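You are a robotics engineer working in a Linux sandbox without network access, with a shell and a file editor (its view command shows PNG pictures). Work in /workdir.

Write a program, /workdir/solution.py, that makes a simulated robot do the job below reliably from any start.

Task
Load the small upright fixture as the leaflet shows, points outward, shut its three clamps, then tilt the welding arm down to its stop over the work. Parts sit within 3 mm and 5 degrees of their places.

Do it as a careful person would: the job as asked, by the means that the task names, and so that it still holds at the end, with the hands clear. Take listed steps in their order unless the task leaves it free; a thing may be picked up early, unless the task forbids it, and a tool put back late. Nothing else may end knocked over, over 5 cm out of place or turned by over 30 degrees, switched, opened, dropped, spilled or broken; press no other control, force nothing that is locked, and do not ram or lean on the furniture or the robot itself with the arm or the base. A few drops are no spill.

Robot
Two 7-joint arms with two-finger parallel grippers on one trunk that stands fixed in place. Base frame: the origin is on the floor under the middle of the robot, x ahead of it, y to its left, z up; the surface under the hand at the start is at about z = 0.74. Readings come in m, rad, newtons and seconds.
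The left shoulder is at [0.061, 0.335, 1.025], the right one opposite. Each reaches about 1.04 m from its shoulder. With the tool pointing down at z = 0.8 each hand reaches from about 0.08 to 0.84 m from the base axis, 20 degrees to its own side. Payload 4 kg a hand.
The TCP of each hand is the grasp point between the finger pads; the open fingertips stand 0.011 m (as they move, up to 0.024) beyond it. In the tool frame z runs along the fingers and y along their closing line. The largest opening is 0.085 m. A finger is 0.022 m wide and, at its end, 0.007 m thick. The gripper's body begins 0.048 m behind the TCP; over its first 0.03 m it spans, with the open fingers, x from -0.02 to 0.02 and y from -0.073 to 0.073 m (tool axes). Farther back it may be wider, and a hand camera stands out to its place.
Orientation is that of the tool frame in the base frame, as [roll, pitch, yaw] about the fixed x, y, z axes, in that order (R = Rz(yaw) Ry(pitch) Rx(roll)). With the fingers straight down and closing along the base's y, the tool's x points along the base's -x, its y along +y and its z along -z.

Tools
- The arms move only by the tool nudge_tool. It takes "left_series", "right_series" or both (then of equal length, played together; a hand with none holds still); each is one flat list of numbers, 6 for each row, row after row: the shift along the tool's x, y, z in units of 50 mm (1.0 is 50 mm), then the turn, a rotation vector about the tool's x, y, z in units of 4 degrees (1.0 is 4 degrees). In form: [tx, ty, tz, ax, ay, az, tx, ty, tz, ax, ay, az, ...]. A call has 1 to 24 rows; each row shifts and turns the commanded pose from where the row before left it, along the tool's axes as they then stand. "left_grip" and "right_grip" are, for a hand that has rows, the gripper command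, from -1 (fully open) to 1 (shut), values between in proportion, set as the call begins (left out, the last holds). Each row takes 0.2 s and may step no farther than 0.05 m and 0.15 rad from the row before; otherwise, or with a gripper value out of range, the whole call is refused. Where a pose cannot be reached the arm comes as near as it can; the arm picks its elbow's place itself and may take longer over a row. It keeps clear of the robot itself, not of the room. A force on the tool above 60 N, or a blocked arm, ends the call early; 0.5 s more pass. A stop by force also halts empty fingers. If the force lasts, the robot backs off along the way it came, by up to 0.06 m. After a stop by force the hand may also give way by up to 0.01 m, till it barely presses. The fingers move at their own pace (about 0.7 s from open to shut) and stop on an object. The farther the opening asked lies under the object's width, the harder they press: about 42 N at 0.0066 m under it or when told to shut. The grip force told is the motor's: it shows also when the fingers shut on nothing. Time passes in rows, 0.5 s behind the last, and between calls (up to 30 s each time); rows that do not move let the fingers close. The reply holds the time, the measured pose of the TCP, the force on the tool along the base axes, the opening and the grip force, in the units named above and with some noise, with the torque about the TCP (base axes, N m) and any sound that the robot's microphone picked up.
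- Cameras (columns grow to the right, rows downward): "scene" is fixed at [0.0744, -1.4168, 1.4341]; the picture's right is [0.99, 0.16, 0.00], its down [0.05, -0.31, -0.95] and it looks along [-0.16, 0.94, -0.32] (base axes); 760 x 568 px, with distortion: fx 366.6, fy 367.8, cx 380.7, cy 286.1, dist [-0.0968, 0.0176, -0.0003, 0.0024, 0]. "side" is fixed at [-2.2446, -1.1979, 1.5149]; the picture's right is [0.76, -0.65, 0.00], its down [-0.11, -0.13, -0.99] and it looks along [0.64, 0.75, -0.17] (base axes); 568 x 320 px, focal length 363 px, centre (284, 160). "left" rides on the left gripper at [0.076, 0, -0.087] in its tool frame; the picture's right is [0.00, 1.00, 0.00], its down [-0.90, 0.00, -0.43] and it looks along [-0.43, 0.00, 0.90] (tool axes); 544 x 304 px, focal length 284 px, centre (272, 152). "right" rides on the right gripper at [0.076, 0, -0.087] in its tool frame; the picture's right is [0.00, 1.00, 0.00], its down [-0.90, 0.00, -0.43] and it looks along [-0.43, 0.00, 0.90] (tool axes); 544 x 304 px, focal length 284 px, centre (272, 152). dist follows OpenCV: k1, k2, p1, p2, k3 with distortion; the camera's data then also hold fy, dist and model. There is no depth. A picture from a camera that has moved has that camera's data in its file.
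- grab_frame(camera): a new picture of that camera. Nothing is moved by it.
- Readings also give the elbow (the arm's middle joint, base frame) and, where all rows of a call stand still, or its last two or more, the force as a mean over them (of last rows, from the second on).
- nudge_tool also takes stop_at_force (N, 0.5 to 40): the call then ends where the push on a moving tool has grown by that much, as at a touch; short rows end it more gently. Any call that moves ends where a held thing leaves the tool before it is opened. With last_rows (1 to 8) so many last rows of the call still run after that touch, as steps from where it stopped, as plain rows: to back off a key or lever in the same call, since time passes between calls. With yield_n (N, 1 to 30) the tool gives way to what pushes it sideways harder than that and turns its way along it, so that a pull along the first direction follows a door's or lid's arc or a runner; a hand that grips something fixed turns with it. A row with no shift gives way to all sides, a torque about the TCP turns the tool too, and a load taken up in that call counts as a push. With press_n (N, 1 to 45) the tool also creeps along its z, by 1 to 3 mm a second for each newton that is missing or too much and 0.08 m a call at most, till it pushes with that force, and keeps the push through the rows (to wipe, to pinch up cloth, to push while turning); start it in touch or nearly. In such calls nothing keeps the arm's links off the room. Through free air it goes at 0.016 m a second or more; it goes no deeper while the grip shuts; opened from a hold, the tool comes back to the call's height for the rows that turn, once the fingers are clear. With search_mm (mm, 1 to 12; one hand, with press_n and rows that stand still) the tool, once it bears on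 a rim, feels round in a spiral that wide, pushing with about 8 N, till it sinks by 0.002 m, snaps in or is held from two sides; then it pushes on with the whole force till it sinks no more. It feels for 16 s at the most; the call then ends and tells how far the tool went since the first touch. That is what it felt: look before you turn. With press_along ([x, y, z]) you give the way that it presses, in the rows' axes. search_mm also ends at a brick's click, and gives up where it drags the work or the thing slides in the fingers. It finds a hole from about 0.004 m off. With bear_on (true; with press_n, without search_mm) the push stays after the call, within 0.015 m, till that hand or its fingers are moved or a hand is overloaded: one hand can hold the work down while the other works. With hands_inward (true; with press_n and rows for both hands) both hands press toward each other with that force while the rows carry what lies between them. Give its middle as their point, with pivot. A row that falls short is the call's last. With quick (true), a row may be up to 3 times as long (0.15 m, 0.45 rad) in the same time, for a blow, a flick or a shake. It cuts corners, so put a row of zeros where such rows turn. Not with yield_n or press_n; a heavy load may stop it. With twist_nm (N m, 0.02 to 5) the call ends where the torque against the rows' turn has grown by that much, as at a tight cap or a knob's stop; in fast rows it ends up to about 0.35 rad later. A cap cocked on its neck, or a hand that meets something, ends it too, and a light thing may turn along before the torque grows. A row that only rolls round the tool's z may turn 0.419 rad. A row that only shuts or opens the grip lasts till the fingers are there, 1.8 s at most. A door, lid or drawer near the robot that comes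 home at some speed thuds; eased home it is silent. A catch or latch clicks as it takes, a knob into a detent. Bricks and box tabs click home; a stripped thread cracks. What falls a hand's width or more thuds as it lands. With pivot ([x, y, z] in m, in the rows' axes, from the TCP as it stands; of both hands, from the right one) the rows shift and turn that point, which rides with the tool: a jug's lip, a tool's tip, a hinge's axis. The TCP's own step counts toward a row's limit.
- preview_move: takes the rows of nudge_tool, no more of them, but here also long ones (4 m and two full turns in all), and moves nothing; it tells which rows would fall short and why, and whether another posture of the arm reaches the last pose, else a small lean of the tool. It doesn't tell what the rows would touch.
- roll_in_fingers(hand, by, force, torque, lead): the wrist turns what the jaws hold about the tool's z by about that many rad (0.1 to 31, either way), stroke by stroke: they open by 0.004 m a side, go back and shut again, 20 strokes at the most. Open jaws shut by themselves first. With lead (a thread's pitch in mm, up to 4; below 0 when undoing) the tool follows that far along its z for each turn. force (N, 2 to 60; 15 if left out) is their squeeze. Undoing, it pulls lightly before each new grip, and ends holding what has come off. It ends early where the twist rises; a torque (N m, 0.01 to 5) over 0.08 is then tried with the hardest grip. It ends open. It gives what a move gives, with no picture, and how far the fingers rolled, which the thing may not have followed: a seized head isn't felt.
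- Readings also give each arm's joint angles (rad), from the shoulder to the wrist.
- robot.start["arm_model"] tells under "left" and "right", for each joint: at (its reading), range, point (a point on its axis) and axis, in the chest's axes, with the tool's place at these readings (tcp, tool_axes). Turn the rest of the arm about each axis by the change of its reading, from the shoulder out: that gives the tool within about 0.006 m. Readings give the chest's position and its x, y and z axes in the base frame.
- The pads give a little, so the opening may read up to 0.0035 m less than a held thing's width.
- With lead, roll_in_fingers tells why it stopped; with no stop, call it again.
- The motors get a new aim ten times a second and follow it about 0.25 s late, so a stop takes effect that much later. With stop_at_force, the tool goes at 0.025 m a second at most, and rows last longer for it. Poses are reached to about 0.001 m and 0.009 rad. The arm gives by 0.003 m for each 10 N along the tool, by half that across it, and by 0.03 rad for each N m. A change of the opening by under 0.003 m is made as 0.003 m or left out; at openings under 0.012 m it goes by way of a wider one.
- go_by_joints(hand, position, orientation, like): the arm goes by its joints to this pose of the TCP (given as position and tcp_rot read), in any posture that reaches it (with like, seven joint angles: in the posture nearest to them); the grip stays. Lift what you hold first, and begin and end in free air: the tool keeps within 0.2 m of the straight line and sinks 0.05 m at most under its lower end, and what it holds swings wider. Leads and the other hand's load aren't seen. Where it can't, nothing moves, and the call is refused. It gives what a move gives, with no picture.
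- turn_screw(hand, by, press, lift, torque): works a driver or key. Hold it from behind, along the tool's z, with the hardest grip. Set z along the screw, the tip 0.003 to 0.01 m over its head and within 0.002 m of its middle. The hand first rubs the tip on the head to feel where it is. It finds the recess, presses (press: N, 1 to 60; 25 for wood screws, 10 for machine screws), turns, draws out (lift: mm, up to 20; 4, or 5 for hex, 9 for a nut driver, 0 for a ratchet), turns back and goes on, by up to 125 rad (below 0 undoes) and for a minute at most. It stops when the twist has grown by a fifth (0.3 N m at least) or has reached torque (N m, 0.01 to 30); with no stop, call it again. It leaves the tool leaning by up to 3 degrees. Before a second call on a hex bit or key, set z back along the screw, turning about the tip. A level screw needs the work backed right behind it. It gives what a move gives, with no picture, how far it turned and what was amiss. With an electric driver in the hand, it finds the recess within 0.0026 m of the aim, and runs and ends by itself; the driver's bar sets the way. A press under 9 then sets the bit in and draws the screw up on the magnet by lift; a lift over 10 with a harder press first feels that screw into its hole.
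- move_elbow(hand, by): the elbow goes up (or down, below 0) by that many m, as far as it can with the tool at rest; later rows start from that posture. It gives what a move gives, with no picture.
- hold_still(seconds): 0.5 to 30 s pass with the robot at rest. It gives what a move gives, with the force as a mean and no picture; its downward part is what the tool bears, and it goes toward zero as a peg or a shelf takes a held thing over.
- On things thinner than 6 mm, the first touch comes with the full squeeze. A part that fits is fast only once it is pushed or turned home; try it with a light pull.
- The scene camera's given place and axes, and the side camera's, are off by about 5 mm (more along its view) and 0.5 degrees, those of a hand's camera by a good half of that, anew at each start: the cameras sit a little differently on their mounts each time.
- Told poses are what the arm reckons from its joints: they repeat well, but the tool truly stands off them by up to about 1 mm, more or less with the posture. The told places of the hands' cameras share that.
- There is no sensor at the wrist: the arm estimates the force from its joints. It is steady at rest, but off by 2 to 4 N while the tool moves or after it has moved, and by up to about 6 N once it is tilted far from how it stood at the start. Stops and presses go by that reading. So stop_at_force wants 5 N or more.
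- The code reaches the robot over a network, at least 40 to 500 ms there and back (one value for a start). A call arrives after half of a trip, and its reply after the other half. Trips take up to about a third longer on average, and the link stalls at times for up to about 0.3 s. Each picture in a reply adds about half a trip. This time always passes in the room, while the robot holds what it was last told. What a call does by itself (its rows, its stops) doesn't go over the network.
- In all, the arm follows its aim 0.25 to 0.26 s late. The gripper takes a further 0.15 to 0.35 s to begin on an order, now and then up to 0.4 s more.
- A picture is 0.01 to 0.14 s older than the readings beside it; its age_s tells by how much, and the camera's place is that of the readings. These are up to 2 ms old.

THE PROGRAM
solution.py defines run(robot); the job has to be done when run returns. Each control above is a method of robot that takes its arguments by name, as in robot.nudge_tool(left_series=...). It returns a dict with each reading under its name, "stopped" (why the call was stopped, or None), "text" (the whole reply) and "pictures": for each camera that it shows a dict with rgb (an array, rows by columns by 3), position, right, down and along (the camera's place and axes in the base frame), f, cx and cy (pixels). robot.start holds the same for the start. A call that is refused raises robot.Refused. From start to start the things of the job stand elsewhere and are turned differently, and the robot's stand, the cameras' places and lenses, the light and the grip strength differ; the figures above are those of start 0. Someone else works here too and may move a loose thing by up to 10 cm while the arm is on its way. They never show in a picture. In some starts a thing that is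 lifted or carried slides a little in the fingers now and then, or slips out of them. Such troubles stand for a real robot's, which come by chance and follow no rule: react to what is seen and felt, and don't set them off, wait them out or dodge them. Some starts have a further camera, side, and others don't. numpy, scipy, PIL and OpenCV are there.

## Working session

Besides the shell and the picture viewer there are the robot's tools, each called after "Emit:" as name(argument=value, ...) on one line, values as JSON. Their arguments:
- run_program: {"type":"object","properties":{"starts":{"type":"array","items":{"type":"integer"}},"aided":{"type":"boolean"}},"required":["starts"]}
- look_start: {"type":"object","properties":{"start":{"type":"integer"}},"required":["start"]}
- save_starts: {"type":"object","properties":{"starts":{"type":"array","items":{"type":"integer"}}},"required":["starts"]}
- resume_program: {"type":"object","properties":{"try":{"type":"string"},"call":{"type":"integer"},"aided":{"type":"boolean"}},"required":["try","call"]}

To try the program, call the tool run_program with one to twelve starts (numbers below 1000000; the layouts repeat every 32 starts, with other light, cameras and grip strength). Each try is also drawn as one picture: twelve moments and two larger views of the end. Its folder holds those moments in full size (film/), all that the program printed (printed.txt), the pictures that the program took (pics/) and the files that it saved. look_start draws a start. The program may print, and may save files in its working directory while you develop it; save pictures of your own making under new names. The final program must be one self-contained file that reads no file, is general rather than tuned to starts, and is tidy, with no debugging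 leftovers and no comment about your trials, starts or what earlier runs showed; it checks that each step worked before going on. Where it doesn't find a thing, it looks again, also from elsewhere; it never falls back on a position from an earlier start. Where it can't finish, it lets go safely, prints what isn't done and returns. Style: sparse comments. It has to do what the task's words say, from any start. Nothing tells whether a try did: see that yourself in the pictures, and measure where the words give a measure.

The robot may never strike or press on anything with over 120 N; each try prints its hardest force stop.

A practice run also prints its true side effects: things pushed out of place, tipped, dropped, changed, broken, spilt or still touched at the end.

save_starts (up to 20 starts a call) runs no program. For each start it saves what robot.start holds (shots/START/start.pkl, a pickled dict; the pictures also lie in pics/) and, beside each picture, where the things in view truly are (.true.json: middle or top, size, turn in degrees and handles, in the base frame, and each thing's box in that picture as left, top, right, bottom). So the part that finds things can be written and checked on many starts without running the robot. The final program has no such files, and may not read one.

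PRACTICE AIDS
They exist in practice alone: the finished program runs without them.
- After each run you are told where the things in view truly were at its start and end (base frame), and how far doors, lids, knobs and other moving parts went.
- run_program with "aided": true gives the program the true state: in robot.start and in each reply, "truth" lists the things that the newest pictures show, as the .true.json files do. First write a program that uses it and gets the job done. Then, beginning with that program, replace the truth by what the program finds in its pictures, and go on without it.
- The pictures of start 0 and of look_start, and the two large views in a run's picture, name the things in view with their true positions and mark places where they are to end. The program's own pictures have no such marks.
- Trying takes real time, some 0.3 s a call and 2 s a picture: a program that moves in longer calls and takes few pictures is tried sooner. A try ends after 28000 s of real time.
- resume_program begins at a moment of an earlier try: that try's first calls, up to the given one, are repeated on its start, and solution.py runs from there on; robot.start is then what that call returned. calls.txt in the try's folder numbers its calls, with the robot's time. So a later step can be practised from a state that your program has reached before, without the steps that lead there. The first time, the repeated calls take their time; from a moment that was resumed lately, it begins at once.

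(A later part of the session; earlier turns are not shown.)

```bash
cd /workdir; mkdir -p dev; cat > dev/lay.py <<'E'
import json,pickle,glob,sys,numpy as np
for s in sorted(int(x.split('/')[-1]) for x in glob.glob('shots/*')):
    st=pickle.load(open(f'shots/{s}/start.pkl','rb'))
    T=json.load(open(f'shots/{s}/pics/000_right.true.json'))['things']
    print('==',s,list(st['pictures']),st['left_position'],st['right_position'],st['chest position'],st['chest axes'][0], 'f',st['pictures']['left']['f'],st['pictures']['right']['f'])
    for t in sorted(T,key=lambda t:t['name']):
        if 'plunger' in t['name'] or ('lever' in t['name'] and 'middle' not in t['name']): continue
        print('   ',t['name'],t['centre'],t.get('yaw',''),t.get('tilt',''),t.get('axis',''),t.get('pivot',''),t.get('size',''))
E
python3 dev/lay.py
```

```text
== 0 ['scene', 'right', 'left', 'side'] [0.447, 0.1069, 1.1338] [0.3819, -0.2569, 1.1511] [-0.0002, 0.0, 1.0247] [1.0, 0.0004, 0.0] f 283.5 283.5
    clamp bridge [0.365, 0.288, 0.748] -90.0 0   [0.022, 0.116, 0.016]
    leaflet [0.74, -0.098, 1.013] -90.0 0   [0.42, 0.193, 0.265]
    middle fixture clamp lever [0.326, -0.095, 0.862]   [0.0, 1.0, 0.0] [0.311, -0.095, 0.827] 
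    pointed upright [0.374, 0.133, 0.752] -88.0 90   [0.025, 0.025, 0.185]
    pointed upright [0.381, 0.19, 0.752] -92.0 90   [0.025, 0.025, 0.185]
    short cross tube [0.31, -0.179, 0.75] -90.0 0   [0.124, 0.02, 0.02]
    spigot foot [0.288, -0.319, 0.751] -101.0 0   [0.05, 0.05, 0.022]
    spigot foot [0.536, -0.324, 0.751] 168.0 0   [0.05, 0.05, 0.022]
    star nut [0.485, 0.28, 0.751] -90.0 0   [0.034, 0.034, 0.022]
    welding arm [0.509, -0.087, 0.932]   [0.0, -1.0, 0.0] [0.51, -0.087, 0.825] 
== 1 ['scene', 'right', 'left', 'side'] [0.3645, 0.0921, 1.1588] [0.4799, -0.2552, 1.0732] [0.0, 0.0001, 1.0248] [1.0, 0.0004, 0.0] f 283.5 283.5
    leaflet [0.744, -0.095, 1.013] -90.0 0   [0.42, 0.193, 0.265]
    middle fixture clamp lever [0.326, -0.095, 0.862]   [0.0, 1.0, 0.0] [0.311, -0.095, 0.827] 
    pointed upright [0.358, 0.114, 0.752] -87.0 90   [0.025, 0.025, 0.185]
    pointed upright [0.366, 0.191, 0.752] -103.0 90   [0.025, 0.025, 0.185]
    short cross tube [0.283, 0.012, 0.75] -98.0 0   [0.124, 0.02, 0.02]
    spigot foot [0.351, -0.346, 0.751] 37.0 0   [0.05, 0.05, 0.022]
    spigot foot [0.556, -0.221, 0.751] 10.0 0   [0.05, 0.05, 0.022]
    welding arm [0.509, -0.087, 0.932]   [0.0, -1.0, 0.0] [0.51, -0.087, 0.825] 
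== 2 ['scene', 'right', 'left', 'side'] [0.4554, -0.0621, 1.1501] [0.4101, -0.5054, 1.1091] [0.0, 0.0001, 1.0248] [1.0, 0.0, 0.0] f 283.5 283.5
    clamp bridge [0.515, -0.012, 0.748] -90.0 0   [0.022, 0.116, 0.016]
    clamp bridge [0.515, 0.045, 0.748] -90.0 0   [0.022, 0.116, 0.016]
    middle fixture clamp lever [0.476, -0.395, 0.862]   [0.0, 1.0, 0.0] [0.461, -0.395, 0.827] 
    pointed upright [0.624, -0.187, 0.752] -95.0 90   [0.025, 0.025, 0.185]
    pointed upright [0.55, -0.114, 0.752] -99.0 90   [0.025, 0.025, 0.185]
    short cross tube [0.43, -0.392, 0.75] 92.0 0   [0.124, 0.02, 0.02]
    spigot foot [0.658, -0.472, 0.751] 41.0 0   [0.05, 0.05, 0.022]
    spigot foot [0.493, -0.618, 0.751] -136.0 0   [0.05, 0.05, 0.022]
    star nut [0.635, -0.02, 0.751] -90.0 0   [0.034, 0.034, 0.022]
    star nut [0.635, 0.045, 0.751] -90.0 0   [0.034, 0.034, 0.022]
    welding arm [0.659, -0.387, 0.932]   [0.0, -1.0, 0.0] [0.66, -0.387, 0.825] 
== 3 ['scene', 'right', 'left', 'side'] [0.4397, 0.134, 1.0938] [0.4719, -0.2703, 1.0677] [-0.0, -0.0, 1.0248] [1.0, 0.0004, 0.0] f 283.5 283.5
    clamp bridge [0.415, 0.338, 0.748] -90.0 0   [0.022, 0.116, 0.016]
    clamp bridge [0.415, 0.395, 0.748] -90.0 0   [0.022, 0.116, 0.016]
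    leaflet [0.794, -0.045, 1.013] -90.0 0   [0.42, 0.193, 0.265]
    middle fixture clamp lever [0.376, -0.045, 0.862]   [0.0, 1.0, 0.0] [0.361, -0.045, 0.827] 
    pointed upright [0.398, 0.162, 0.752] -87.0 90   [0.025, 0.025, 0.185]
    pointed upright [0.444, 0.241, 0.752] -98.0 90   [0.025, 0.025, 0.185]
    short cross tube [0.324, -0.004, 0.75] 82.0 0   [0.124, 0.02, 0.02]
    spigot foot [0.354, -0.252, 0.751] 50.0 0   [0.05, 0.05, 0.022]
    spigot foot [0.578, -0.215, 0.751] -45.0 0   [0.05, 0.05, 0.022]
    star nut [0.535, 0.33, 0.751] -90.0 0   [0.034, 0.034, 0.022]
    welding arm [0.559, -0.037, 0.932]   [0.0, -1.0, 0.0] [0.56, -0.037, 0.825] 
== 4 ['scene', 'right', 'left', 'side'] [0.4189, 0.1905, 1.068] [0.3535, -0.1282, 1.1527] [0.0, -0.0001, 1.0248] [1.0, 0.0, 0.0] f 283.5 283.5
    clamp bridge [0.365, 0.338, 0.748] -90.0 0   [0.022, 0.116, 0.016]
    clamp bridge [0.365, 0.395, 0.748] -90.0 0   [0.022, 0.116, 0.016]
    middle fixture clamp lever [0.326, -0.045, 0.862]   [0.0, 1.0, 0.0] [0.311, -0.045, 0.827] 
    pointed upright [0.362, 0.179, 0.752] -90.0 90   [0.025, 0.025, 0.185]
    pointed upright [0.372, 0.245, 0.752] -99.0 90   [0.025, 0.025, 0.185]
    short cross tube [0.5, 0.133, 0.75] 102.0 0   [0.124, 0.02, 0.02]
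    spigot foot [0.606, -0.154, 0.751] 120.0 0   [0.05, 0.05, 0.022]
    spigot foot [0.301, -0.263, 0.751] -168.0 0   [0.05, 0.05, 0.022]
    star nut [0.485, 0.33, 0.751] -90.0 0   [0.034, 0.034, 0.022]
    star nut [0.485, 0.395, 0.751] -90.0 0   [0.034, 0.034, 0.022]
    welding arm [0.509, -0.037, 0.932]   [0.0, -1.0, 0.0] [0.51, -0.037, 0.825] 
== 5 ['scene', 'right', 'left', 'side'] [0.4438, 0.1182, 1.0985] [0.4699, -0.2735, 1.0962] [0.0, -0.0, 1.0248] [1.0, 0.0004, 0.0] f 283.5 283.5
    clamp bridge [0.465, 0.288, 0.748] -90.0 0   [0.022, 0.116, 0.016]
    clamp bridge [0.465, 0.345, 0.748] -90.0 0   [0.022, 0.116, 0.016]
    leaflet [0.844, -0.095, 1.013] -90.0 0   [0.42, 0.193, 0.265]
    middle fixture clamp lever [0.426, -0.095, 0.862]   [0.0, 1.0, 0.0] [0.411, -0.095, 0.827] 
    pointed upright [0.497, 0.128, 0.752] -90.0 90   [0.025, 0.025, 0.185]
    pointed upright [0.439, 0.215, 0.752] -92.0 90   [0.025, 0.025, 0.185]
    short cross tube [0.381, -0.011, 0.75] -99.0 0   [0.124, 0.02, 0.02]
    spigot foot [0.377, -0.25, 0.751] -27.0 0   [0.05, 0.05, 0.022]
    spigot foot [0.675, -0.32, 0.751] -111.0 0   [0.05, 0.05, 0.022]
    star nut [0.585, 0.28, 0.751] -90.0 0   [0.034, 0.034, 0.022]
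    welding arm [0.609, -0.087, 0.932]   [0.0, -1.0, 0.0] [0.61, -0.087, 0.825] 
== 6 ['scene', 'right', 'left', 'side'] [0.4767, 0.2605, 1.0681] [0.4397, -0.1348, 1.1272] [0.0, 0.0001, 1.025] [1.0, 0.0, 0.0] f 283.5 283.5
    clamp bridge [0.465, 0.388, 0.748] -90.0 0   [0.022, 0.116, 0.016]
    clamp bridge [0.465, 0.445, 0.748] -90.0 0   [0.022, 0.116, 0.016]
    middle fixture clamp lever [0.426, 0.005, 0.862]   [0.0, 1.0, 0.0] [0.411, 0.005, 0.827] 
    pointed upright [0.48, 0.215, 0.752] -99.0 90   [0.025, 0.025, 0.185]
    pointed upright [0.453, 0.319, 0.752] -104.0 90   [0.025, 0.025, 0.185]
    short cross tube [0.387, 0.097, 0.75] 127.0 0   [0.124, 0.02, 0.02]
    spigot foot [0.622, -0.158, 0.751] 115.0 0   [0.05, 0.05, 0.022]
    spigot foot [0.385, -0.1, 0.751] 46.0 0   [0.05, 0.05, 0.022]
    star nut [0.585, 0.38, 0.751] -90.0 0   [0.034, 0.034, 0.022]
    star nut [0.585, 0.445, 0.751] -90.0 0   [0.034, 0.034, 0.022]
    welding arm [0.609, 0.013, 0.932]   [0.0, -1.0, 0.0] [0.61, 0.013, 0.825] 
== 7 ['scene', 'right', 'left', 'side'] [0.4779, 0.3201, 1.105] [0.3705, -0.0648, 1.1671] [0.0001, 0.0, 1.0249] [1.0, 0.0, 0.0] f 283.5 283.5
    clamp bridge [0.365, 0.338, 0.748] -90.0 0   [0.022, 0.116, 0.016]
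    clamp bridge [0.365, 0.395, 0.748] -90.0 0   [0.022, 0.116, 0.016]
    middle fixture clamp lever [0.326, -0.045, 0.862]   [0.0, 1.0, 0.0] [0.311, -0.045, 0.827] 
    pointed upright [0.349, 0.195, 0.752] -92.0 90   [0.025, 0.025, 0.185]
    pointed upright [0.395, 0.26, 0.752] -100.0 90   [0.025, 0.025, 0.185]
    short cross tube [0.282, 0.089, 0.75] 60.0 0   [0.124, 0.02, 0.02]
    spigot foot [0.264, -0.021, 0.751] -35.0 0   [0.05, 0.05, 0.022]
    spigot foot [0.3, -0.126, 0.751] -163.0 0   [0.05, 0.05, 0.022]
    star nut [0.485, 0.33, 0.751] -90.0 0   [0.034, 0.034, 0.022]
    star nut [0.485, 0.395, 0.751] -90.0 0   [0.034, 0.034, 0.022]
    welding arm [0.509, -0.037, 0.932]   [0.0, -1.0, 0.0] [0.51, -0.037, 0.825] 
== 8 ['scene', 'right', 'left', 'side'] [0.4326, 0.1571, 1.0778] [0.4055, -0.2173, 1.1439] [0.0001, -0.0, 1.0248] [1.0, -0.0002, 0.0] f 283.5 283.5
    leaflet [0.777, -0.346, 1.013] -135.0 0   [0.42, 0.193, 0.265]
    middle fixture clamp lever [0.482, -0.05, 0.862]   [0.71, 0.71, 0.0] [0.471, -0.04, 0.827] 
    pointed upright [0.658, 0.086, 0.752] -140.0 90   [0.025, 0.025, 0.185]
    pointed upright [0.814, 0.048, 0.752] -123.0 90   [0.025, 0.025, 0.185]
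    short cross tube [0.441, -0.011, 0.75] -122.0 0   [0.124, 0.02, 0.02]
    spigot foot [0.284, -0.188, 0.751] -113.0 0   [0.05, 0.05, 0.022]
    spigot foot [0.416, -0.284, 0.751] 38.0 0   [0.05, 0.05, 0.022]
    welding arm [0.617, -0.174, 0.932]   [-0.71, -0.71, 0.0] [0.617, -0.175, 0.825] 
== 9 ['scene', 'right', 'left', 'side'] [0.4284, 0.1678, 1.0636] [0.486, -0.2438, 1.0725] [0.0001, -0.0003, 1.0248] [1.0, 0.0004, 0.0] f 283.5 283.5
    clamp bridge [0.565, 0.338, 0.748] -90.0 0   [0.022, 0.116, 0.016]
    clamp bridge [0.565, 0.395, 0.748] -90.0 0   [0.022, 0.116, 0.016]
    middle fixture clamp lever [0.526, -0.045, 0.862]   [0.0, 1.0, 0.0] [0.511, -0.045, 0.827] 
    pointed upright [0.694, 0.131, 0.752] -126.0 90   [0.025, 0.025, 0.185]
    pointed upright [0.6, 0.242, 0.752] -85.0 90   [0.025, 0.025, 0.185]
    short cross tube [0.515, 0.035, 0.75] -96.0 0   [0.124, 0.02, 0.02]
    spigot foot [0.586, -0.287, 0.751] -175.0 0   [0.05, 0.05, 0.022]
    spigot foot [0.471, -0.089, 0.751] -172.0 0   [0.05, 0.05, 0.022]
    star nut [0.685, 0.33, 0.751] -90.0 0   [0.034, 0.034, 0.022]
    welding arm [0.709, -0.037, 0.932]   [0.0, -1.0, 0.0] [0.71, -0.037, 0.825] 
== 10 ['scene', 'right', 'left', 'side'] [0.4446, 0.1175, 1.0784] [0.4929, -0.2289, 1.0686] [-0.0001, 0.0001, 1.0249] [1.0, 0.0, 0.0] f 283.5 283.5
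    clamp bridge [0.515, 0.338, 0.748] -90.0 0   [0.022, 0.116, 0.016]
    clamp bridge [0.515, 0.395, 0.748] -90.0 0   [0.022, 0.116, 0.016]
    leaflet [0.891, -0.046, 1.013] -90.0 0   [0.42, 0.193, 0.265]
    middle fixture clamp lever [0.476, -0.045, 0.862]   [0.0, 1.0, 0.0] [0.461, -0.045, 0.827] 
    pointed upright [0.552, 0.189, 0.752] -83.0 90   [0.025, 0.025, 0.185]
    pointed upright [0.49, 0.267, 0.752] -79.0 90   [0.025, 0.025, 0.185]
    short cross tube [0.445, -0.114, 0.75] -71.0 0   [0.124, 0.02, 0.02]
    spigot foot [0.719, -0.169, 0.751] -80.0 0   [0.05, 0.05, 0.022]
    spigot foot [0.513, -0.278, 0.751] -100.0 0   [0.05, 0.05, 0.022]
    star nut [0.635, 0.33, 0.751] -90.0 0   [0.034, 0.034, 0.022]
    welding arm [0.659, -0.037, 0.932]   [0.0, -1.0, 0.0] [0.66, -0.037, 0.825] 
== 11 ['scene', 'right', 'left', 'side'] [0.489, 0.2379, 1.0638] [0.3535, -0.1282, 1.1695] [-0.0001, 0.0001, 1.0246] [1.0, 0.0, 0.0] f 283.5 283.5
    clamp bridge [0.365, 0.338, 0.748] -90.0 0   [0.022, 0.116, 0.016]
    clamp bridge [0.365, 0.395, 0.748] -90.0 0   [0.022, 0.116, 0.016]
    middle fixture clamp lever [0.326, -0.045, 0.862]   [0.0, 1.0, 0.0] [0.311, -0.045, 0.827] 
    pointed upright [0.39, 0.179, 0.752] -80.0 90   [0.025, 0.025, 0.185]
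    pointed upright [0.466, 0.269, 0.752] -82.0 90   [0.025, 0.025, 0.185]
    short cross tube [0.283, 0.031, 0.75] -62.0 0   [0.124, 0.02, 0.02]
    spigot foot [0.491, -0.139, 0.751] -8.0 0   [0.05, 0.05, 0.022]
    spigot foot [0.499, -0.272, 0.751] -71.0 0   [0.05, 0.05, 0.022]
    star nut [0.485, 0.33, 0.751] -90.0 0   [0.034, 0.034, 0.022]
    star nut [0.485, 0.395, 0.751] -90.0 0   [0.034, 0.034, 0.022]
    welding arm [0.509, -0.037, 0.932]   [0.0, -1.0, 0.0] [0.51, -0.037, 0.825] 
== 12 ['scene', 'right', 'left', 'side'] [0.3869, 0.2495, 1.1322] [0.4438, -0.1193, 1.0937] [0.0, 0.0, 1.0249] [1.0, 0.0004, 0.0] f 283.5 283.5
    clamp bridge [0.415, 0.388, 0.748] -90.0 0   [0.022, 0.116, 0.016]
    clamp bridge [0.415, 0.445, 0.748] -90.0 0   [0.022, 0.116, 0.016]
    leaflet [0.794, 0.005, 1.013] -90.0 0   [0.42, 0.193, 0.265]
    middle fixture clamp lever [0.376, 0.005, 0.862]   [0.0, 1.0, 0.0] [0.361, 0.005, 0.827] 
    pointed upright [0.511, 0.222, 0.752] -104.0 90   [0.025, 0.025, 0.185]
    pointed upright [0.422, 0.32, 0.752] -83.0 90   [0.025, 0.025, 0.185]
    short cross tube [0.342, 0.129, 0.75] 81.0 0   [0.124, 0.02, 0.02]
    spigot foot [0.336, -0.132, 0.751] 35.0 0   [0.05, 0.05, 0.022]
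    spigot foot [0.473, -0.239, 0.751] -12.0 0   [0.05, 0.05, 0.022]
    star nut [0.535, 0.38, 0.751] -90.0 0   [0.034, 0.034, 0.022]
    welding arm [0.559, 0.013, 0.932]   [0.0, -1.0, 0.0] [0.56, 0.013, 0.825] 
== 13 ['scene', 'right', 'left', 'side'] [0.3978, 0.2303, 1.0939] [0.4111, -0.2056, 1.0908] [0.0001, -0.0, 1.0247] [1.0, 0.0, 0.0] f 283.5 283.5
    clamp bridge [0.415, 0.338, 0.748] -90.0 0   [0.022, 0.116, 0.016]
    clamp bridge [0.415, 0.395, 0.748] -90.0 0   [0.022, 0.116, 0.016]
    middle fixture clamp lever [0.376, -0.045, 0.862]   [0.0, 1.0, 0.0] [0.361, -0.045, 0.827] 
    pointed upright [0.504, 0.179, 0.752] -93.0 90   [0.025, 0.025, 0.185]
    pointed upright [0.466, 0.234, 0.752] -92.0 90   [0.025, 0.025, 0.185]
    short cross tube [0.341, 0.083, 0.75] -108.0 0   [0.124, 0.02, 0.02]
    spigot foot [0.325, -0.124, 0.751] 79.0 0   [0.05, 0.05, 0.022]
    spigot foot [0.374, -0.26, 0.751] -85.0 0   [0.05, 0.05, 0.022]
    star nut [0.535, 0.33, 0.751] -90.0 0   [0.034, 0.034, 0.022]
    star nut [0.535, 0.395, 0.751] -90.0 0   [0.034, 0.034, 0.022]
    welding arm [0.559, -0.037, 0.932]   [0.0, -1.0, 0.0] [0.56, -0.037, 0.825] 
== 14 ['scene', 'right', 'left', 'side'] [0.4238, 0.1792, 1.1081] [0.3926, -0.2391, 1.1622] [-0.0001, -0.0, 1.0247] [1.0, 0.0004, 0.0] f 283.5 283.5
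    clamp bridge [0.465, 0.338, 0.748] -90.0 0   [0.022, 0.116, 0.016]
    clamp bridge [0.465, 0.395, 0.748] -90.0 0   [0.022, 0.116, 0.016]
    middle fixture clamp lever [0.426, -0.045, 0.862]   [0.0, 1.0, 0.0] [0.411, -0.045, 0.827] 
    pointed upright [0.543, 0.177, 0.752] -89.0 90   [0.025, 0.025, 0.185]
    pointed upright [0.564, 0.256, 0.752] -83.0 90   [0.025, 0.025, 0.185]
    short cross tube [0.394, -0.251, 0.75] 92.0 0   [0.124, 0.02, 0.02]
    spigot foot [0.51, -0.276, 0.751] -16.0 0   [0.05, 0.05, 0.022]
    spigot foot [0.665, -0.108, 0.751] 6.0 0   [0.05, 0.05, 0.022]
    star nut [0.585, 0.33, 0.751] -90.0 0   [0.034, 0.034, 0.022]
    star nut [0.585, 0.395, 0.751] -90.0 0   [0.034, 0.034, 0.022]
    welding arm [0.609, -0.037, 0.932]   [0.0, -1.0, 0.0] [0.61, -0.037, 0.825] 
== 15 ['scene', 'right', 'left', 'side'] [0.4566, 0.054, 1.1557] [0.3657, -0.2783, 1.1409] [-0.0001, -0.0002, 1.0248] [1.0, 0.0004, 0.0] f 283.5 283.5
    clamp bridge [0.415, 0.238, 0.748] -90.0 0   [0.022, 0.116, 0.016]
    leaflet [0.794, -0.145, 1.013] -90.0 0   [0.42, 0.193, 0.265]
    middle fixture clamp lever [0.376, -0.145, 0.862]   [0.0, 1.0, 0.0] [0.361, -0.145, 0.827] 
    pointed upright [0.422, 0.071, 0.752] -79.0 90   [0.025, 0.025, 0.185]
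    pointed upright [0.499, 0.168, 0.752] -101.0 90   [0.025, 0.025, 0.185]
    short cross tube [0.326, -0.093, 0.75] 72.0 0   [0.124, 0.02, 0.02]
    spigot foot [0.33, -0.252, 0.751] 68.0 0   [0.05, 0.05, 0.022]
    spigot foot [0.346, -0.363, 0.751] -150.0 0   [0.05, 0.05, 0.022]
    star nut [0.535, 0.23, 0.751] -90.0 0   [0.034, 0.034, 0.022]
    welding arm [0.559, -0.137, 0.932]   [0.0, -1.0, 0.0] [0.56, -0.137, 0.825] 
== 16 ['scene', 'right', 'left', 'side'] [0.419, 0.1902, 1.0982] [0.4085, -0.2114, 1.0968] [-0.0001, -0.0001, 1.0247] [1.0, 0.0004, 0.0] f 283.5 283.5
    clamp bridge [0.465, 0.338, 0.748] -90.0 0   [0.022, 0.116, 0.016]
    clamp bridge [0.465, 0.395, 0.748] -90.0 0   [0.022, 0.116, 0.016]
    middle fixture clamp lever [0.426, -0.045, 0.862]   [0.0, 1.0, 0.0] [0.411, -0.045, 0.827] 
    pointed upright [0.569, 0.153, 0.752] -100.0 90   [0.025, 0.025, 0.185]
    pointed upright [0.516, 0.244, 0.752] -81.0 90   [0.025, 0.025, 0.185]
    short cross tube [0.374, 0.033, 0.75] 107.0 0   [0.124, 0.02, 0.02]
    spigot foot [0.441, -0.262, 0.751] -131.0 0   [0.05, 0.05, 0.022]
    spigot foot [0.616, -0.237, 0.751] 112.0 0   [0.05, 0.05, 0.022]
    star nut [0.585, 0.33, 0.751] -90.0 0   [0.034, 0.034, 0.022]
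    star nut [0.585, 0.395, 0.751] -90.0 0   [0.034, 0.034, 0.022]
    welding arm [0.609, -0.037, 0.932]   [0.0, -1.0, 0.0] [0.61, -0.037, 0.825] 
== 17 ['scene', 'right', 'left', 'side'] [0.3476, 0.1436, 1.1597] [0.4166, -0.1952, 1.1305] [0.0, -0.0001, 1.0248] [1.0, 0.0004, 0.0] f 283.5 283.5
    middle fixture clamp lever [0.476, -0.045, 0.862]   [0.0, 1.0, 0.0] [0.461, -0.045, 0.827] 
    pointed upright [0.543, 0.16, 0.752] -84.0 90   [0.025, 0.025, 0.185]
    pointed upright [0.629, 0.245, 0.752] -93.0 90   [0.025, 0.025, 0.185]
    short cross tube [0.41, 0.05, 0.75] 91.0 0   [0.124, 0.02, 0.02]
    spigot foot [0.429, -0.237, 0.751] 160.0 0   [0.05, 0.05, 0.022]
    spigot foot [0.686, -0.286, 0.751] -19.0 0   [0.05, 0.05, 0.022]
    welding arm [0.659, -0.037, 0.932]   [0.0, -1.0, 0.0] [0.66, -0.037, 0.825] 
== 18 ['scene', 'right', 'left', 'side'] [0.4544, -0.0712, 1.0401] [0.4363, -0.4503, 1.1232] [-0.0001, 0.0001, 1.0249] [1.0, 0.0, 0.0] f 283.5 283.5
    clamp bridge [0.565, 0.038, 0.748] -90.0 0   [0.022, 0.116, 0.016]
    clamp bridge [0.565, 0.095, 0.748] -90.0 0   [0.022, 0.116, 0.016]
    middle fixture clamp lever [0.526, -0.345, 0.862]   [0.0, 1.0, 0.0] [0.511, -0.345, 0.827] 
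    pointed upright [0.605, -0.134, 0.752] -76.0 90   [0.025, 0.025, 0.185]
    pointed upright [0.602, -0.037, 0.752] -85.0 90   [0.025, 0.025, 0.185]
    short cross tube [0.483, -0.34, 0.75] -114.0 0   [0.124, 0.02, 0.02]
    spigot foot [0.695, -0.544, 0.751] -105.0 0   [0.05, 0.05, 0.022]
    spigot foot [0.477, -0.533, 0.751] 23.0 0   [0.05, 0.05, 0.022]
    star nut [0.685, 0.03, 0.751] -90.0 0   [0.034, 0.034, 0.022]
    star nut [0.685, 0.095, 0.751] -90.0 0   [0.034, 0.034, 0.022]
    welding arm [0.709, -0.337, 0.932]   [0.0, -1.0, 0.0] [0.71, -0.337, 0.825] 
== 19 ['scene', 'right', 'left', 'side'] [0.3715, 0.0591, 1.1607] [0.3945, -0.2359, 1.1009] [-0.0, 0.0, 1.0247] [1.0, 0.0004, 0.0] f 283.5 283.5
    middle fixture clamp lever [0.476, -0.095, 0.862]   [0.0, 1.0, 0.0] [0.461, -0.095, 0.827] 
    pointed upright [0.504, 0.12, 0.752] -78.0 90   [0.025, 0.025, 0.185]
    pointed upright [0.565, 0.206, 0.752] -81.0 90   [0.025, 0.025, 0.185]
    short cross tube [0.422, -0.121, 0.75] 106.0 0   [0.124, 0.02, 0.02]
    spigot foot [0.431, -0.248, 0.751] -125.0 0   [0.05, 0.05, 0.022]
    spigot foot [0.646, -0.313, 0.751] 20.0 0   [0.05, 0.05, 0.022]
    welding arm [0.659, -0.087, 0.932]   [0.0, -1.0, 0.0] [0.66, -0.087, 0.825] 
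== 20 ['scene', 'right', 'left', 'side'] [0.4175, 0.1925, 1.1367] [0.4143, -0.2, 1.1654] [-0.0001, 0.0, 1.0249] [1.0, 0.0, 0.0] f 283.5 283.5
    clamp bridge [0.565, 0.338, 0.748] -90.0 0   [0.022, 0.116, 0.016]
    middle fixture clamp lever [0.526, -0.045, 0.862]   [0.0, 1.0, 0.0] [0.511, -0.045, 0.827] 
    pointed upright [0.555, 0.192, 0.752] -93.0 90   [0.025, 0.025, 0.185]
    pointed upright [0.567, 0.25, 0.752] -85.0 90   [0.025, 0.025, 0.185]
    short cross tube [0.498, 0.039, 0.75] -106.0 0   [0.124, 0.02, 0.02]
    spigot foot [0.749, -0.245, 0.751] 120.0 0   [0.05, 0.05, 0.022]
    spigot foot [0.485, -0.287, 0.751] -21.0 0   [0.05, 0.05, 0.022]
    welding arm [0.709, -0.037, 0.932]   [0.0, -1.0, 0.0] [0.71, -0.037, 0.825] 
== 21 ['scene', 'right', 'left', 'side'] [0.447, 0.1087, 1.1219] [0.4021, -0.2232, 1.1227] [0.0002, 0.0001, 1.0247] [1.0, 0.0004, 0.0] f 283.5 283.5
    clamp bridge [0.465, 0.288, 0.748] -90.0 0   [0.022, 0.116, 0.016]
    clamp bridge [0.465, 0.345, 0.748] -90.0 0   [0.022, 0.116, 0.016]
    middle fixture clamp lever [0.426, -0.095, 0.862]   [0.0, 1.0, 0.0] [0.411, -0.095, 0.827] 
    pointed upright [0.465, 0.126, 0.752] -90.0 90   [0.025, 0.025, 0.185]
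    pointed upright [0.44, 0.19, 0.752] -96.0 90   [0.025, 0.025, 0.185]
    short cross tube [0.374, -0.04, 0.75] -66.0 0   [0.124, 0.02, 0.02]
    spigot foot [0.426, -0.327, 0.751] -144.0 0   [0.05, 0.05, 0.022]
    spigot foot [0.583, -0.31, 0.751] 67.0 0   [0.05, 0.05, 0.022]
    star nut [0.585, 0.28, 0.751] -90.0 0   [0.034, 0.034, 0.022]
    welding arm [0.609, -0.087, 0.932]   [0.0, -1.0, 0.0] [0.61, -0.087, 0.825] 
```

```bash
cd /workdir; cat > dev/base0.py <<'E'
import numpy as np, pickle, time
from scipy.spatial.transform import Rotation as Rot

DOWN = np.diag([-1., 1., -1.])
def rz(a): return Rot.from_euler('z', a, degrees=True).as_matrix()
def ry(a): return Rot.from_euler('y', a, degrees=True).as_matrix()
def rx(a): return Rot.from_euler('x', a, degrees=True).as_matrix()

class Bot:
    def __init__(s, robot):
        s.r = robot; s.last = robot.start; s.log=[]
    def pose(s, h):
        return np.array(s.last[h+'_position']), Rot.from_euler('xyz', s.last[h+'_tcp_rot']).as_matrix()
    def rows(s, p0, R0, p1, R1, step=0.045, turn=0.14):
        rv = Rot.from_matrix(R0.T @ R1).as_rotvec()
        n = max(1, int(np.ceil(max(np.linalg.norm(p1-p0)/step, np.linalg.norm(rv)/turn))))
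        out = []; R = R0
        for i in range(n):
            out.append(list(R.T @ (p1-p0)/n/0.05) + list(np.degrees(rv/n)/4))
            R = R @ Rot.from_rotvec(rv/n).as_matrix()
        return out
    def go(s, h, p, R=None, grip=None, step=0.045, **kw):
        p0, R0 = s.pose(h)
        R = R0 if R is None else R
        rows = s.rows(p0, R0, np.array(p, float), R, step)
        for i in range(0, len(rows), 24):
            a = {h+'_series': [float(x) for r in rows[i:i+24] for x in r]}
            if grip is not None: a[h+'_grip'] = grip
            s.last = s.r.nudge_tool(**a, **kw)
        p1,R1=s.pose(h)
        print('go',h,np.round(p,4),'err',np.round((p1-p)*1000,1),round(np.degrees(Rot.from_matrix(R.T@R1).magnitude()),2),'F',s.last[h+'_wrist_force'],'op',s.last[h+'_opening'],'t',s.last['time'],s.last['stopped'],list(s.last['pictures']))
        return s.last
    def snap(s, h):
        r = s.r.grab_frame(camera=h)
        return r
E
cat dev/base0.py > solution.py; cat >> solution.py <<'E'

def run(robot):
    b = Bot(robot)
    r=b.go('left',[0.40,0.35,1.2],DOWN)
    print(r['text'])
    print(r.keys())
    b.go('right',[0.40,-0.1,1.25],DOWN)
    b.go('right',[0.55,-0.1,1.25],ry(-25)@DOWN)
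    r=b.snap('right'); print(r['text'], r.keys())
    b.go('right',[0.68,-0.2,1.17],ry(-25)@DOWN); b.snap('right')
    b.go('right',[0.68,-0.0,1.17],ry(-25)@DOWN); b.snap('right')
    b.go('right',[0.63,-0.0,1.13],ry(-20)@DOWN); b.snap('right')
    b.go('right',[0.63,-0.2,1.13],ry(-20)@DOWN); b.snap('right')
    b.go('right',[0.40,-0.2,1.13],DOWN); b.snap('right')
    b.go('right',[0.33,-0.095,1.0],DOWN); b.snap('right')
    b.go('right',[0.33,-0.2,0.97],DOWN); b.snap('right')
    b.go('right',[0.33,0.0,0.97],DOWN); b.snap('right')
    b.go('right',[0.25,-0.095,0.97],ry(-20)@DOWN); b.snap('right')
E
```

```text
(no output)
```

Emit:
run_program(starts=[0], aided=true)

```text
start 0: the program ran to its end; ended at 21 s after 22 calls; force stops 0; side effects: none; picture: runs/003_start0/film.png
truly, at the start (base frame, m): spigot foot middle [0.288, -0.319, 0.751], turned -101.0 degrees; pointed upright middle [0.374, 0.133, 0.752], turned -88.0 degrees; spigot foot middle [0.536, -0.324, 0.751], turned 168.0 degrees; pointed upright middle [0.381, 0.19, 0.752], turned -92.0 degrees; short cross tube middle [0.31, -0.179, 0.75], turned -90.0 degrees; right fixture clamp plunger middle [0.386, -0.212, 0.892], slid to 0.0121 (shut -0.001, open 0.014); left fixture clamp plunger middle [0.386, 0.023, 0.892], slid to 0.0121 (shut -0.001, open 0.014); right fixture clamp lever middle [0.345, -0.229, 0.892], turned to 98.0 degrees (shut 0.0, open 98.0); left fixture clamp lever middle [0.345, 0.039, 0.892], turned to 98.0 degrees (shut 0.0, open 98.0); welding arm middle [0.509, -0.087, 0.932], turned to 0.0 degrees (shut 0.0, open 50.0); middle fixture clamp lever middle [0.326, -0.095, 0.862], turned to 98.0 degrees (shut 0.0, open 98.0); middle fixture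 clamp plunger middle [0.342, -0.095, 0.822], slid to 0.0121 (shut -0.001, open 0.014); leaflet middle [0.74, -0.098, 1.013], turned -90.0 degrees; star nut middle [0.485, 0.28, 0.751], turned -90.0 degrees; clamp bridge middle [0.365, 0.288, 0.748], turned -90.0 degrees
truly, at the end (base frame, m): spigot foot middle [0.288, -0.319, 0.751], turned -101.0 degrees; pointed upright middle [0.374, 0.133, 0.752], turned -88.0 degrees; spigot foot middle [0.536, -0.324, 0.751], turned 168.0 degrees; pointed upright middle [0.381, 0.19, 0.752], turned -92.0 degrees; short cross tube middle [0.31, -0.179, 0.75], turned -90.0 degrees; middle fixture clamp lever middle [0.326, -0.095, 0.862], turned to 98.0 degrees (shut 0.0, open 98.0); middle fixture clamp plunger middle [0.342, -0.095, 0.822], slid to 0.0121 (shut -0.001, open 0.014); right fixture clamp lever middle [0.345, -0.229, 0.892], turned to 98.0 degrees (shut 0.0, open 98.0); left fixture clamp lever middle [0.345, 0.039, 0.892], turned to 98.0 degrees (shut 0.0, open 98.0); left fixture clamp plunger middle [0.386, 0.023, 0.892], slid to 0.0121 (shut -0.001, open 0.014); welding arm middle [0.509, -0.087, 0.932], turned to 0.0 degrees (shut 0.0, open 50.0)
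truly, parts that move: right fixture clamp plunger slides from -1 (shut) to 14 (open) mm: 12.1 at the start, 12.1 to 12.1 on the way, 12.1 at the end; left fixture clamp plunger slides from -1 (shut) to 14 (open) mm: 12.1 at the start, 12.1 to 12.1 on the way, 12.1 at the end; right fixture clamp lever turns from 0 (shut) to 98 (open) degrees: 98 at the start, 98 to 98 on the way, 98 at the end; left fixture clamp lever turns from 0 (shut) to 98 (open) degrees: 98 at the start, 98 to 98 on the way, 98 at the end; welding arm turns from 0 (shut) to 50 (open) degrees: 0 at the start, 0 to 0 on the way, 0 at the end; middle fixture clamp lever turns from 0 (shut) to 98 (open) degrees: 98 at the start, 98 to 98 on the way, 98 at the end; middle fixture clamp plunger slides from -1 (shut) to 14 (open) mm: 12.1 at the start, 12.1 to 12.1 on the way, 12.1 at the end
go left [0.4  0.35 1.2 ] err [-0.1 -0.1  0.1] 0.15 F [0.4, -3.2, 1.8] op 0.0851 t 2.4 None []
time: 2.4
left_position: [0.3999, 0.3499, 1.2001]
left_tcp_rot: [3.142, 0.002, 3.14]
left_wrist_force: [0.4, -3.2, 1.8]
left_torque: [0.51, -0.1, -0.13]
left_opening: 0.0851
left_grasp_force: 0.0
left_joint angles: [-0.859, 0.161, -0.976, 1.262, 0.136, 1.787, 3.061]
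left_elbow: [0.0939, 0.3821, 1.4409]
right_position: [0.3819, -0.2569, 1.1511]
right_tcp_rot: [3.141, 0.0, -3.141]
right_wrist_force: [0.1, 0.0, 0.1]
right_torque: [-0.02, -0.02, 0.04]
right_opening: 0.0851
right_grasp_force: 0.0
right_joint angles: [2.189, -0.538, 1.239, 1.51, 0.52, 1.789, 2.267]
right_elbow: [0.19, -0.496, 1.3892]
left joints allow a turn about the tool's z of: [0.0, -6.109]
chest position: [-0.0002, 0.0, 1.0247]
chest axes: [[1.0, 0.0, 0.0], [0.0, 1.0, 0.0], [0.0, 0.0, 1.0]]
dict_keys(['stopped', 'text', 'time', 'left_position', 'left_tcp_rot', 'left_wrist_force', 'left_torque', 'left_opening', 'left_grasp_force', 'left_joint angles', 'left_elbow', 'right_position', 'right_tcp_rot', 'right_wrist_force', 'right_torque', 'right_opening', 'right_grasp_force', 'right_joint angles', 'right_elbow', "left joints allow a turn about the tool's z of", 'chest position', 'chest axes', 'truth', 'pictures'])
go right [ 0.4  -0.1   1.25] err [-1.9 -5.1 -3.4] 0.1 F [-0.8, -0.5, -0.9] op 0.0851 t 4.2 None []
go right [ 0.55 -0.1   1.25] err [0.7 0.6 0.5] 0.23 F [-2.4, 2.0, -1.8] op 0.0851 t 5.6 None []
taken dict_keys(['stopped', 'text', 'taken', 'truth', 'pictures'])
go right [ 0.68 -0.2   1.17] err [-0.3 -0.8  1.7] 0.36 F [-3.2, 1.1, 0.0] op 0.0851 t 7.4 None []
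go right [ 0.68 -0.    1.17] err [   0.8 -125.1   -0.6] 0.38 F [-1.6, 2.5, -1.9] op 0.0851 t 9.4 None []
go right [ 0.63 -0.    1.13] err [  49.5 -124.3   39.5] 5.44 F [-2.2, 2.3, -1.4] op 0.0851 t 10.5 None []
go right [ 0.63 -0.2   1.13] err [-0.7  1.   0. ] 0.62 F [-1.4, 0.4, -1.6] op 0.0851 t 11.9 None []
go right [ 0.4  -0.2   1.13] err [ 0.7 -0.7 -0.3] 0.49 F [0.2, -0.5, 0.1] op 0.0851 t 13.9 None []
go right [ 0.33  -0.095  1.   ] err [-1.1  1.   0.9] 0.32 F [0.5, -1.0, 0.8] op 0.0851 t 15.7 None []
go right [ 0.33 -0.2   0.97] err [ 0.8  0.4 -0.8] 0.73 F [-0.5, 0.1, -1.0] op 0.0851 t 17.2 None []
go right [0.33 0.   0.97] err [  2.6 -29.4   0.5] 0.72 F [-0.4, -0.4, -0.5] op 0.0851 t 19.0 None []
go right [ 0.25  -0.095  0.97 ] err [-0.5 -1.1 -0.4] 0.61 F [-0.6, 1.1, -1.9] op 0.0851 t 20.6 None []
```

```bash
cd /workdir; ls runs/003_start0 runs/003_start0/*/; cat runs/003_start0/calls.txt | cut -c1-300
```

```text
runs/003_start0:
calls.txt
film
film.png
pics
printed.txt
solution.py

runs/003_start0/film/:
00_0s.png
01_0s.png
02_6s.png
03_6s.png
04_6s.png
05_12s.png
06_12s.png
07_17s.png
08_17s.png
09_17s.png
10_21s.png
11_21s.png

runs/003_start0/pics/:
000_left.json
000_left.png
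000_right.json
000_right.png
000_scene.json
000_scene.png
000_side.json
000_side.png
005_right.json
005_right.png
007_right.json
007_right.png
009_right.json
009_right.png
011_right.json
011_right.png
014_right.json
014_right.png
016_right.json
016_right.png
018_right.json
018_right.png
021_right.json
021_right.png
023_right.json
023_right.png
025_right.json
025_right.png
1 2.4 s nudge_tool
2 4.2 s nudge_tool
3 5.6 s nudge_tool
4 5.8 s grab_frame
5 7.4 s nudge_tool
6 7.6 s grab_frame
7 9.4 s nudge_tool
8 9.6 s grab_frame
9 10.5 s nudge_tool
10 10.6 s grab_frame
11 11.9 s nudge_tool
12 12.0 s grab_frame
13 13.9 s nudge_tool
14 14.0 s grab_frame
15 15.7 s nudge_tool
16 15.9 s grab_frame
17 17.2 s nudge_tool
18 17.3 s grab_frame
19 19.0 s nudge_tool
20 19.1 s grab_frame
21 20.6 s nudge_tool
22 20.7 s grab_frame
```

View /workdir/runs/003_start0/film.png

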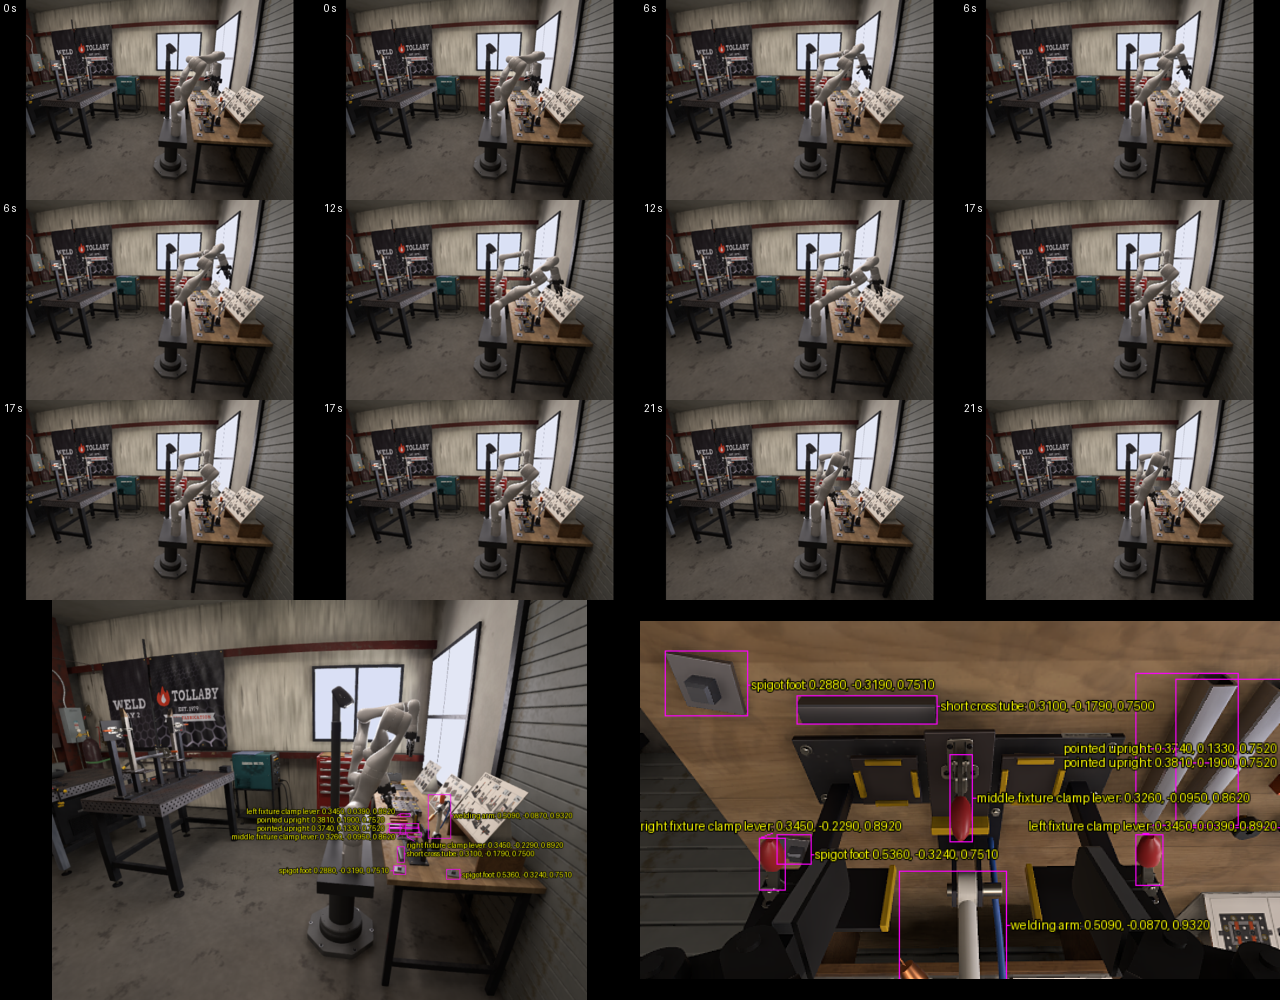

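```bash
cd /workdir; cat > dev/mont.py <<'E'
import sys,cv2,numpy as np
# mont.py out scale cols rot files...
out,sc,cols,rot=sys.argv[1],float(sys.argv[2]),int(sys.argv[3]),int(sys.argv[4])
ims=[]
for f in sys.argv[5:]:
    im=cv2.imread(f)
    if rot: im=im[::-1,::-1].copy()
    im=cv2.resize(im,None,fx=sc,fy=sc,interpolation=cv2.INTER_CUBIC if sc>1 else cv2.INTER_AREA)
    cv2.putText(im,f.split('/')[-1][:-4] if 'shots' not in f else f.split('/')[-3],(4,14),0,0.5,(0,255,0),1)
    ims.append(im)
h=max(i.shape[0] for i in ims);w=max(i.shape[1] for i in ims)
rows=(len(ims)+cols-1)//cols
M=np.zeros((rows*h,cols*w,3),np.uint8)
for k,i in enumerate(ims): M[k//cols*h:k//cols*h+i.shape[0],k%cols*w:k%cols*w+i.shape[1]]=i
cv2.imwrite(out,M)
E
P=runs/003_start0/pics; python3 dev/mont.py /tmp/a.png 1.5 2 1 $P/005_right.png $P/007_right.png $P/009_right.png $P/011_right.png $P/014_right.png $P/016_right.png
```

```text
(no output)
```

View /tmp/a.png

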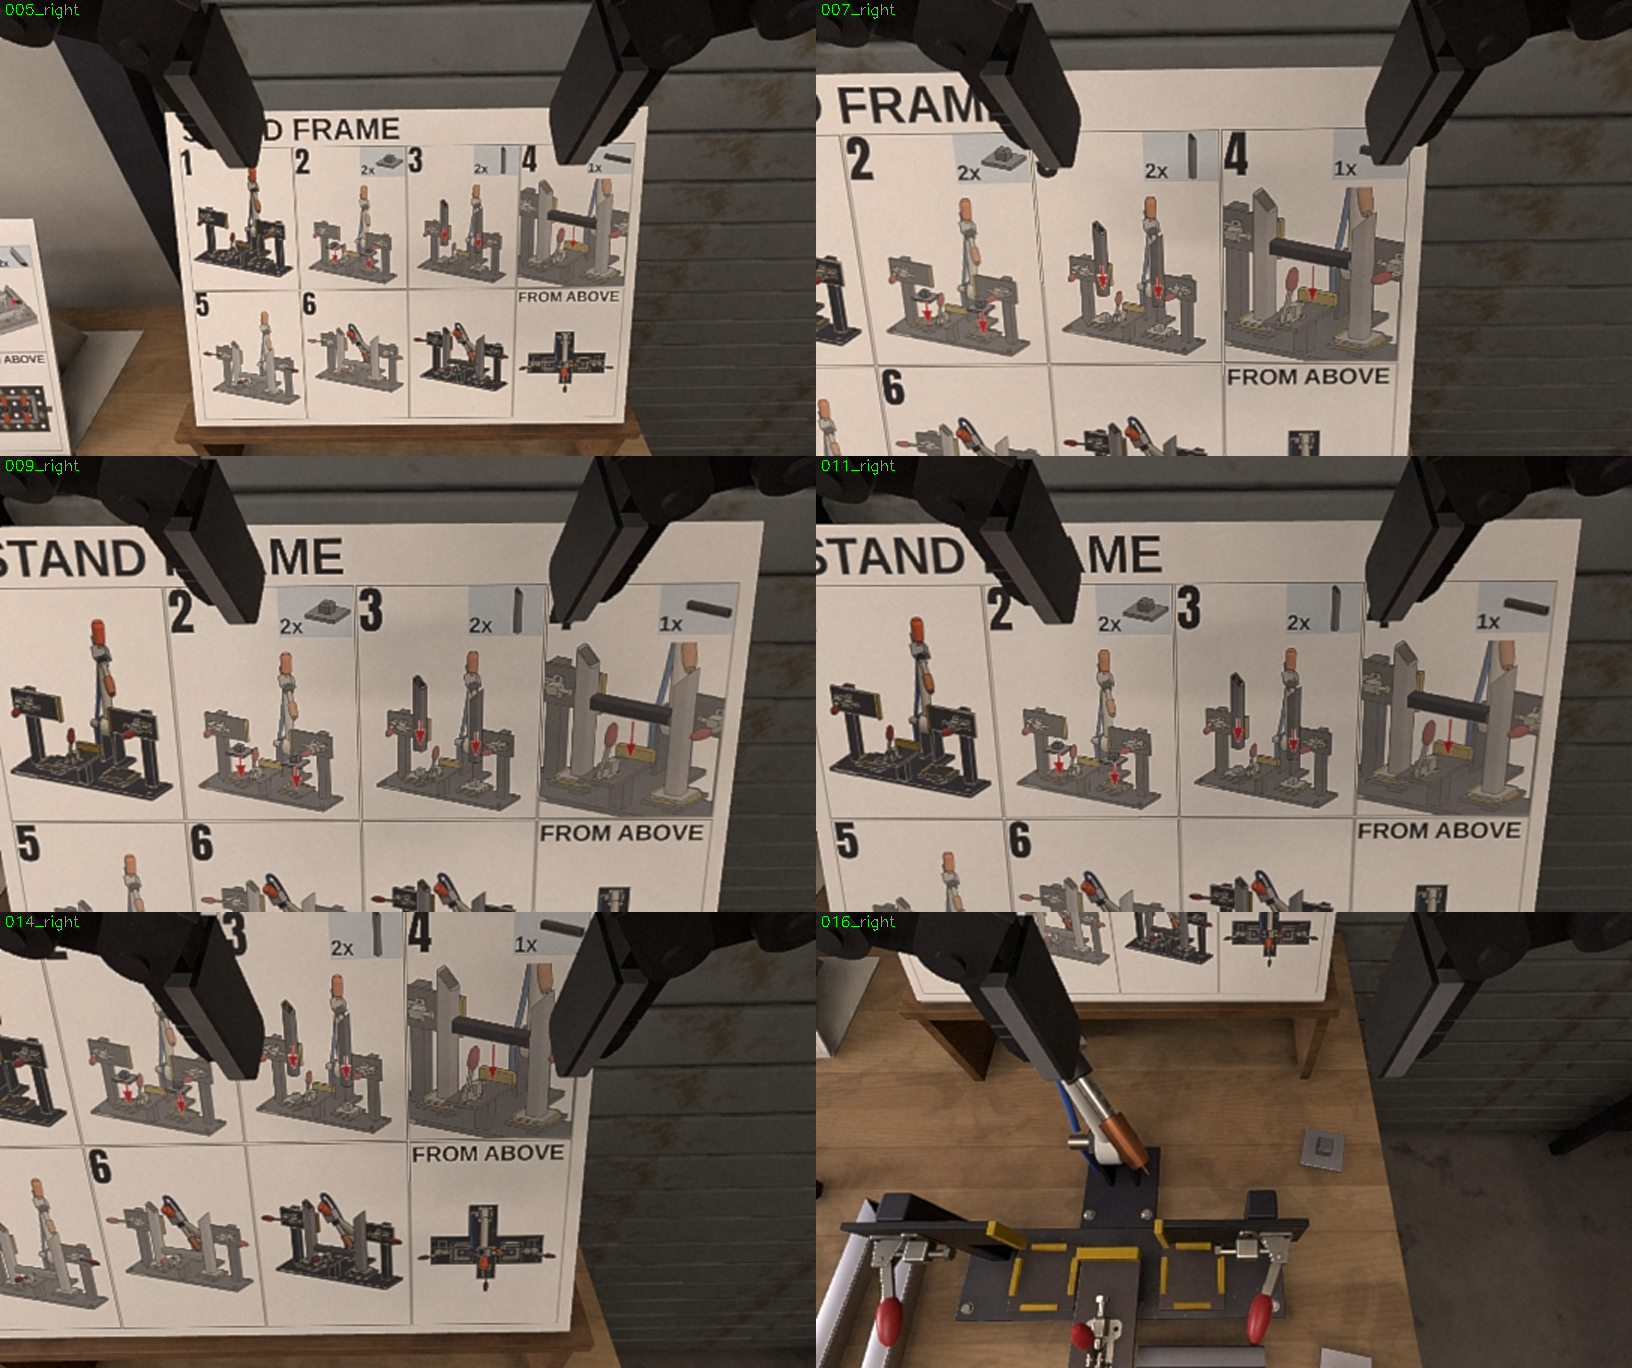

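```bash
cd /workdir; P=runs/003_start0/pics; python3 dev/mont.py /tmp/a.png 1.7 2 1 $P/018_right.png $P/021_right.png $P/023_right.png $P/025_right.png; python3 - <<'E'
import cv2
im=cv2.imread('/workdir/runs/003_start0/pics/009_right.png')[::-1,::-1]
a=cv2.resize(im[80:250,350:500],None,fx=5,fy=5,interpolation=cv2.INTER_CUBIC)
im=cv2.imread('/workdir/runs/003_start0/pics/014_right.png')[::-1,::-1]
b=cv2.resize(im[120:290,0:390],None,fx=4,fy=4,interpolation=cv2.INTER_CUBIC)
cv2.imwrite('/tmp/b.png',a);cv2.imwrite('/tmp/c.png',b)
E
```

```text
(no output)
```

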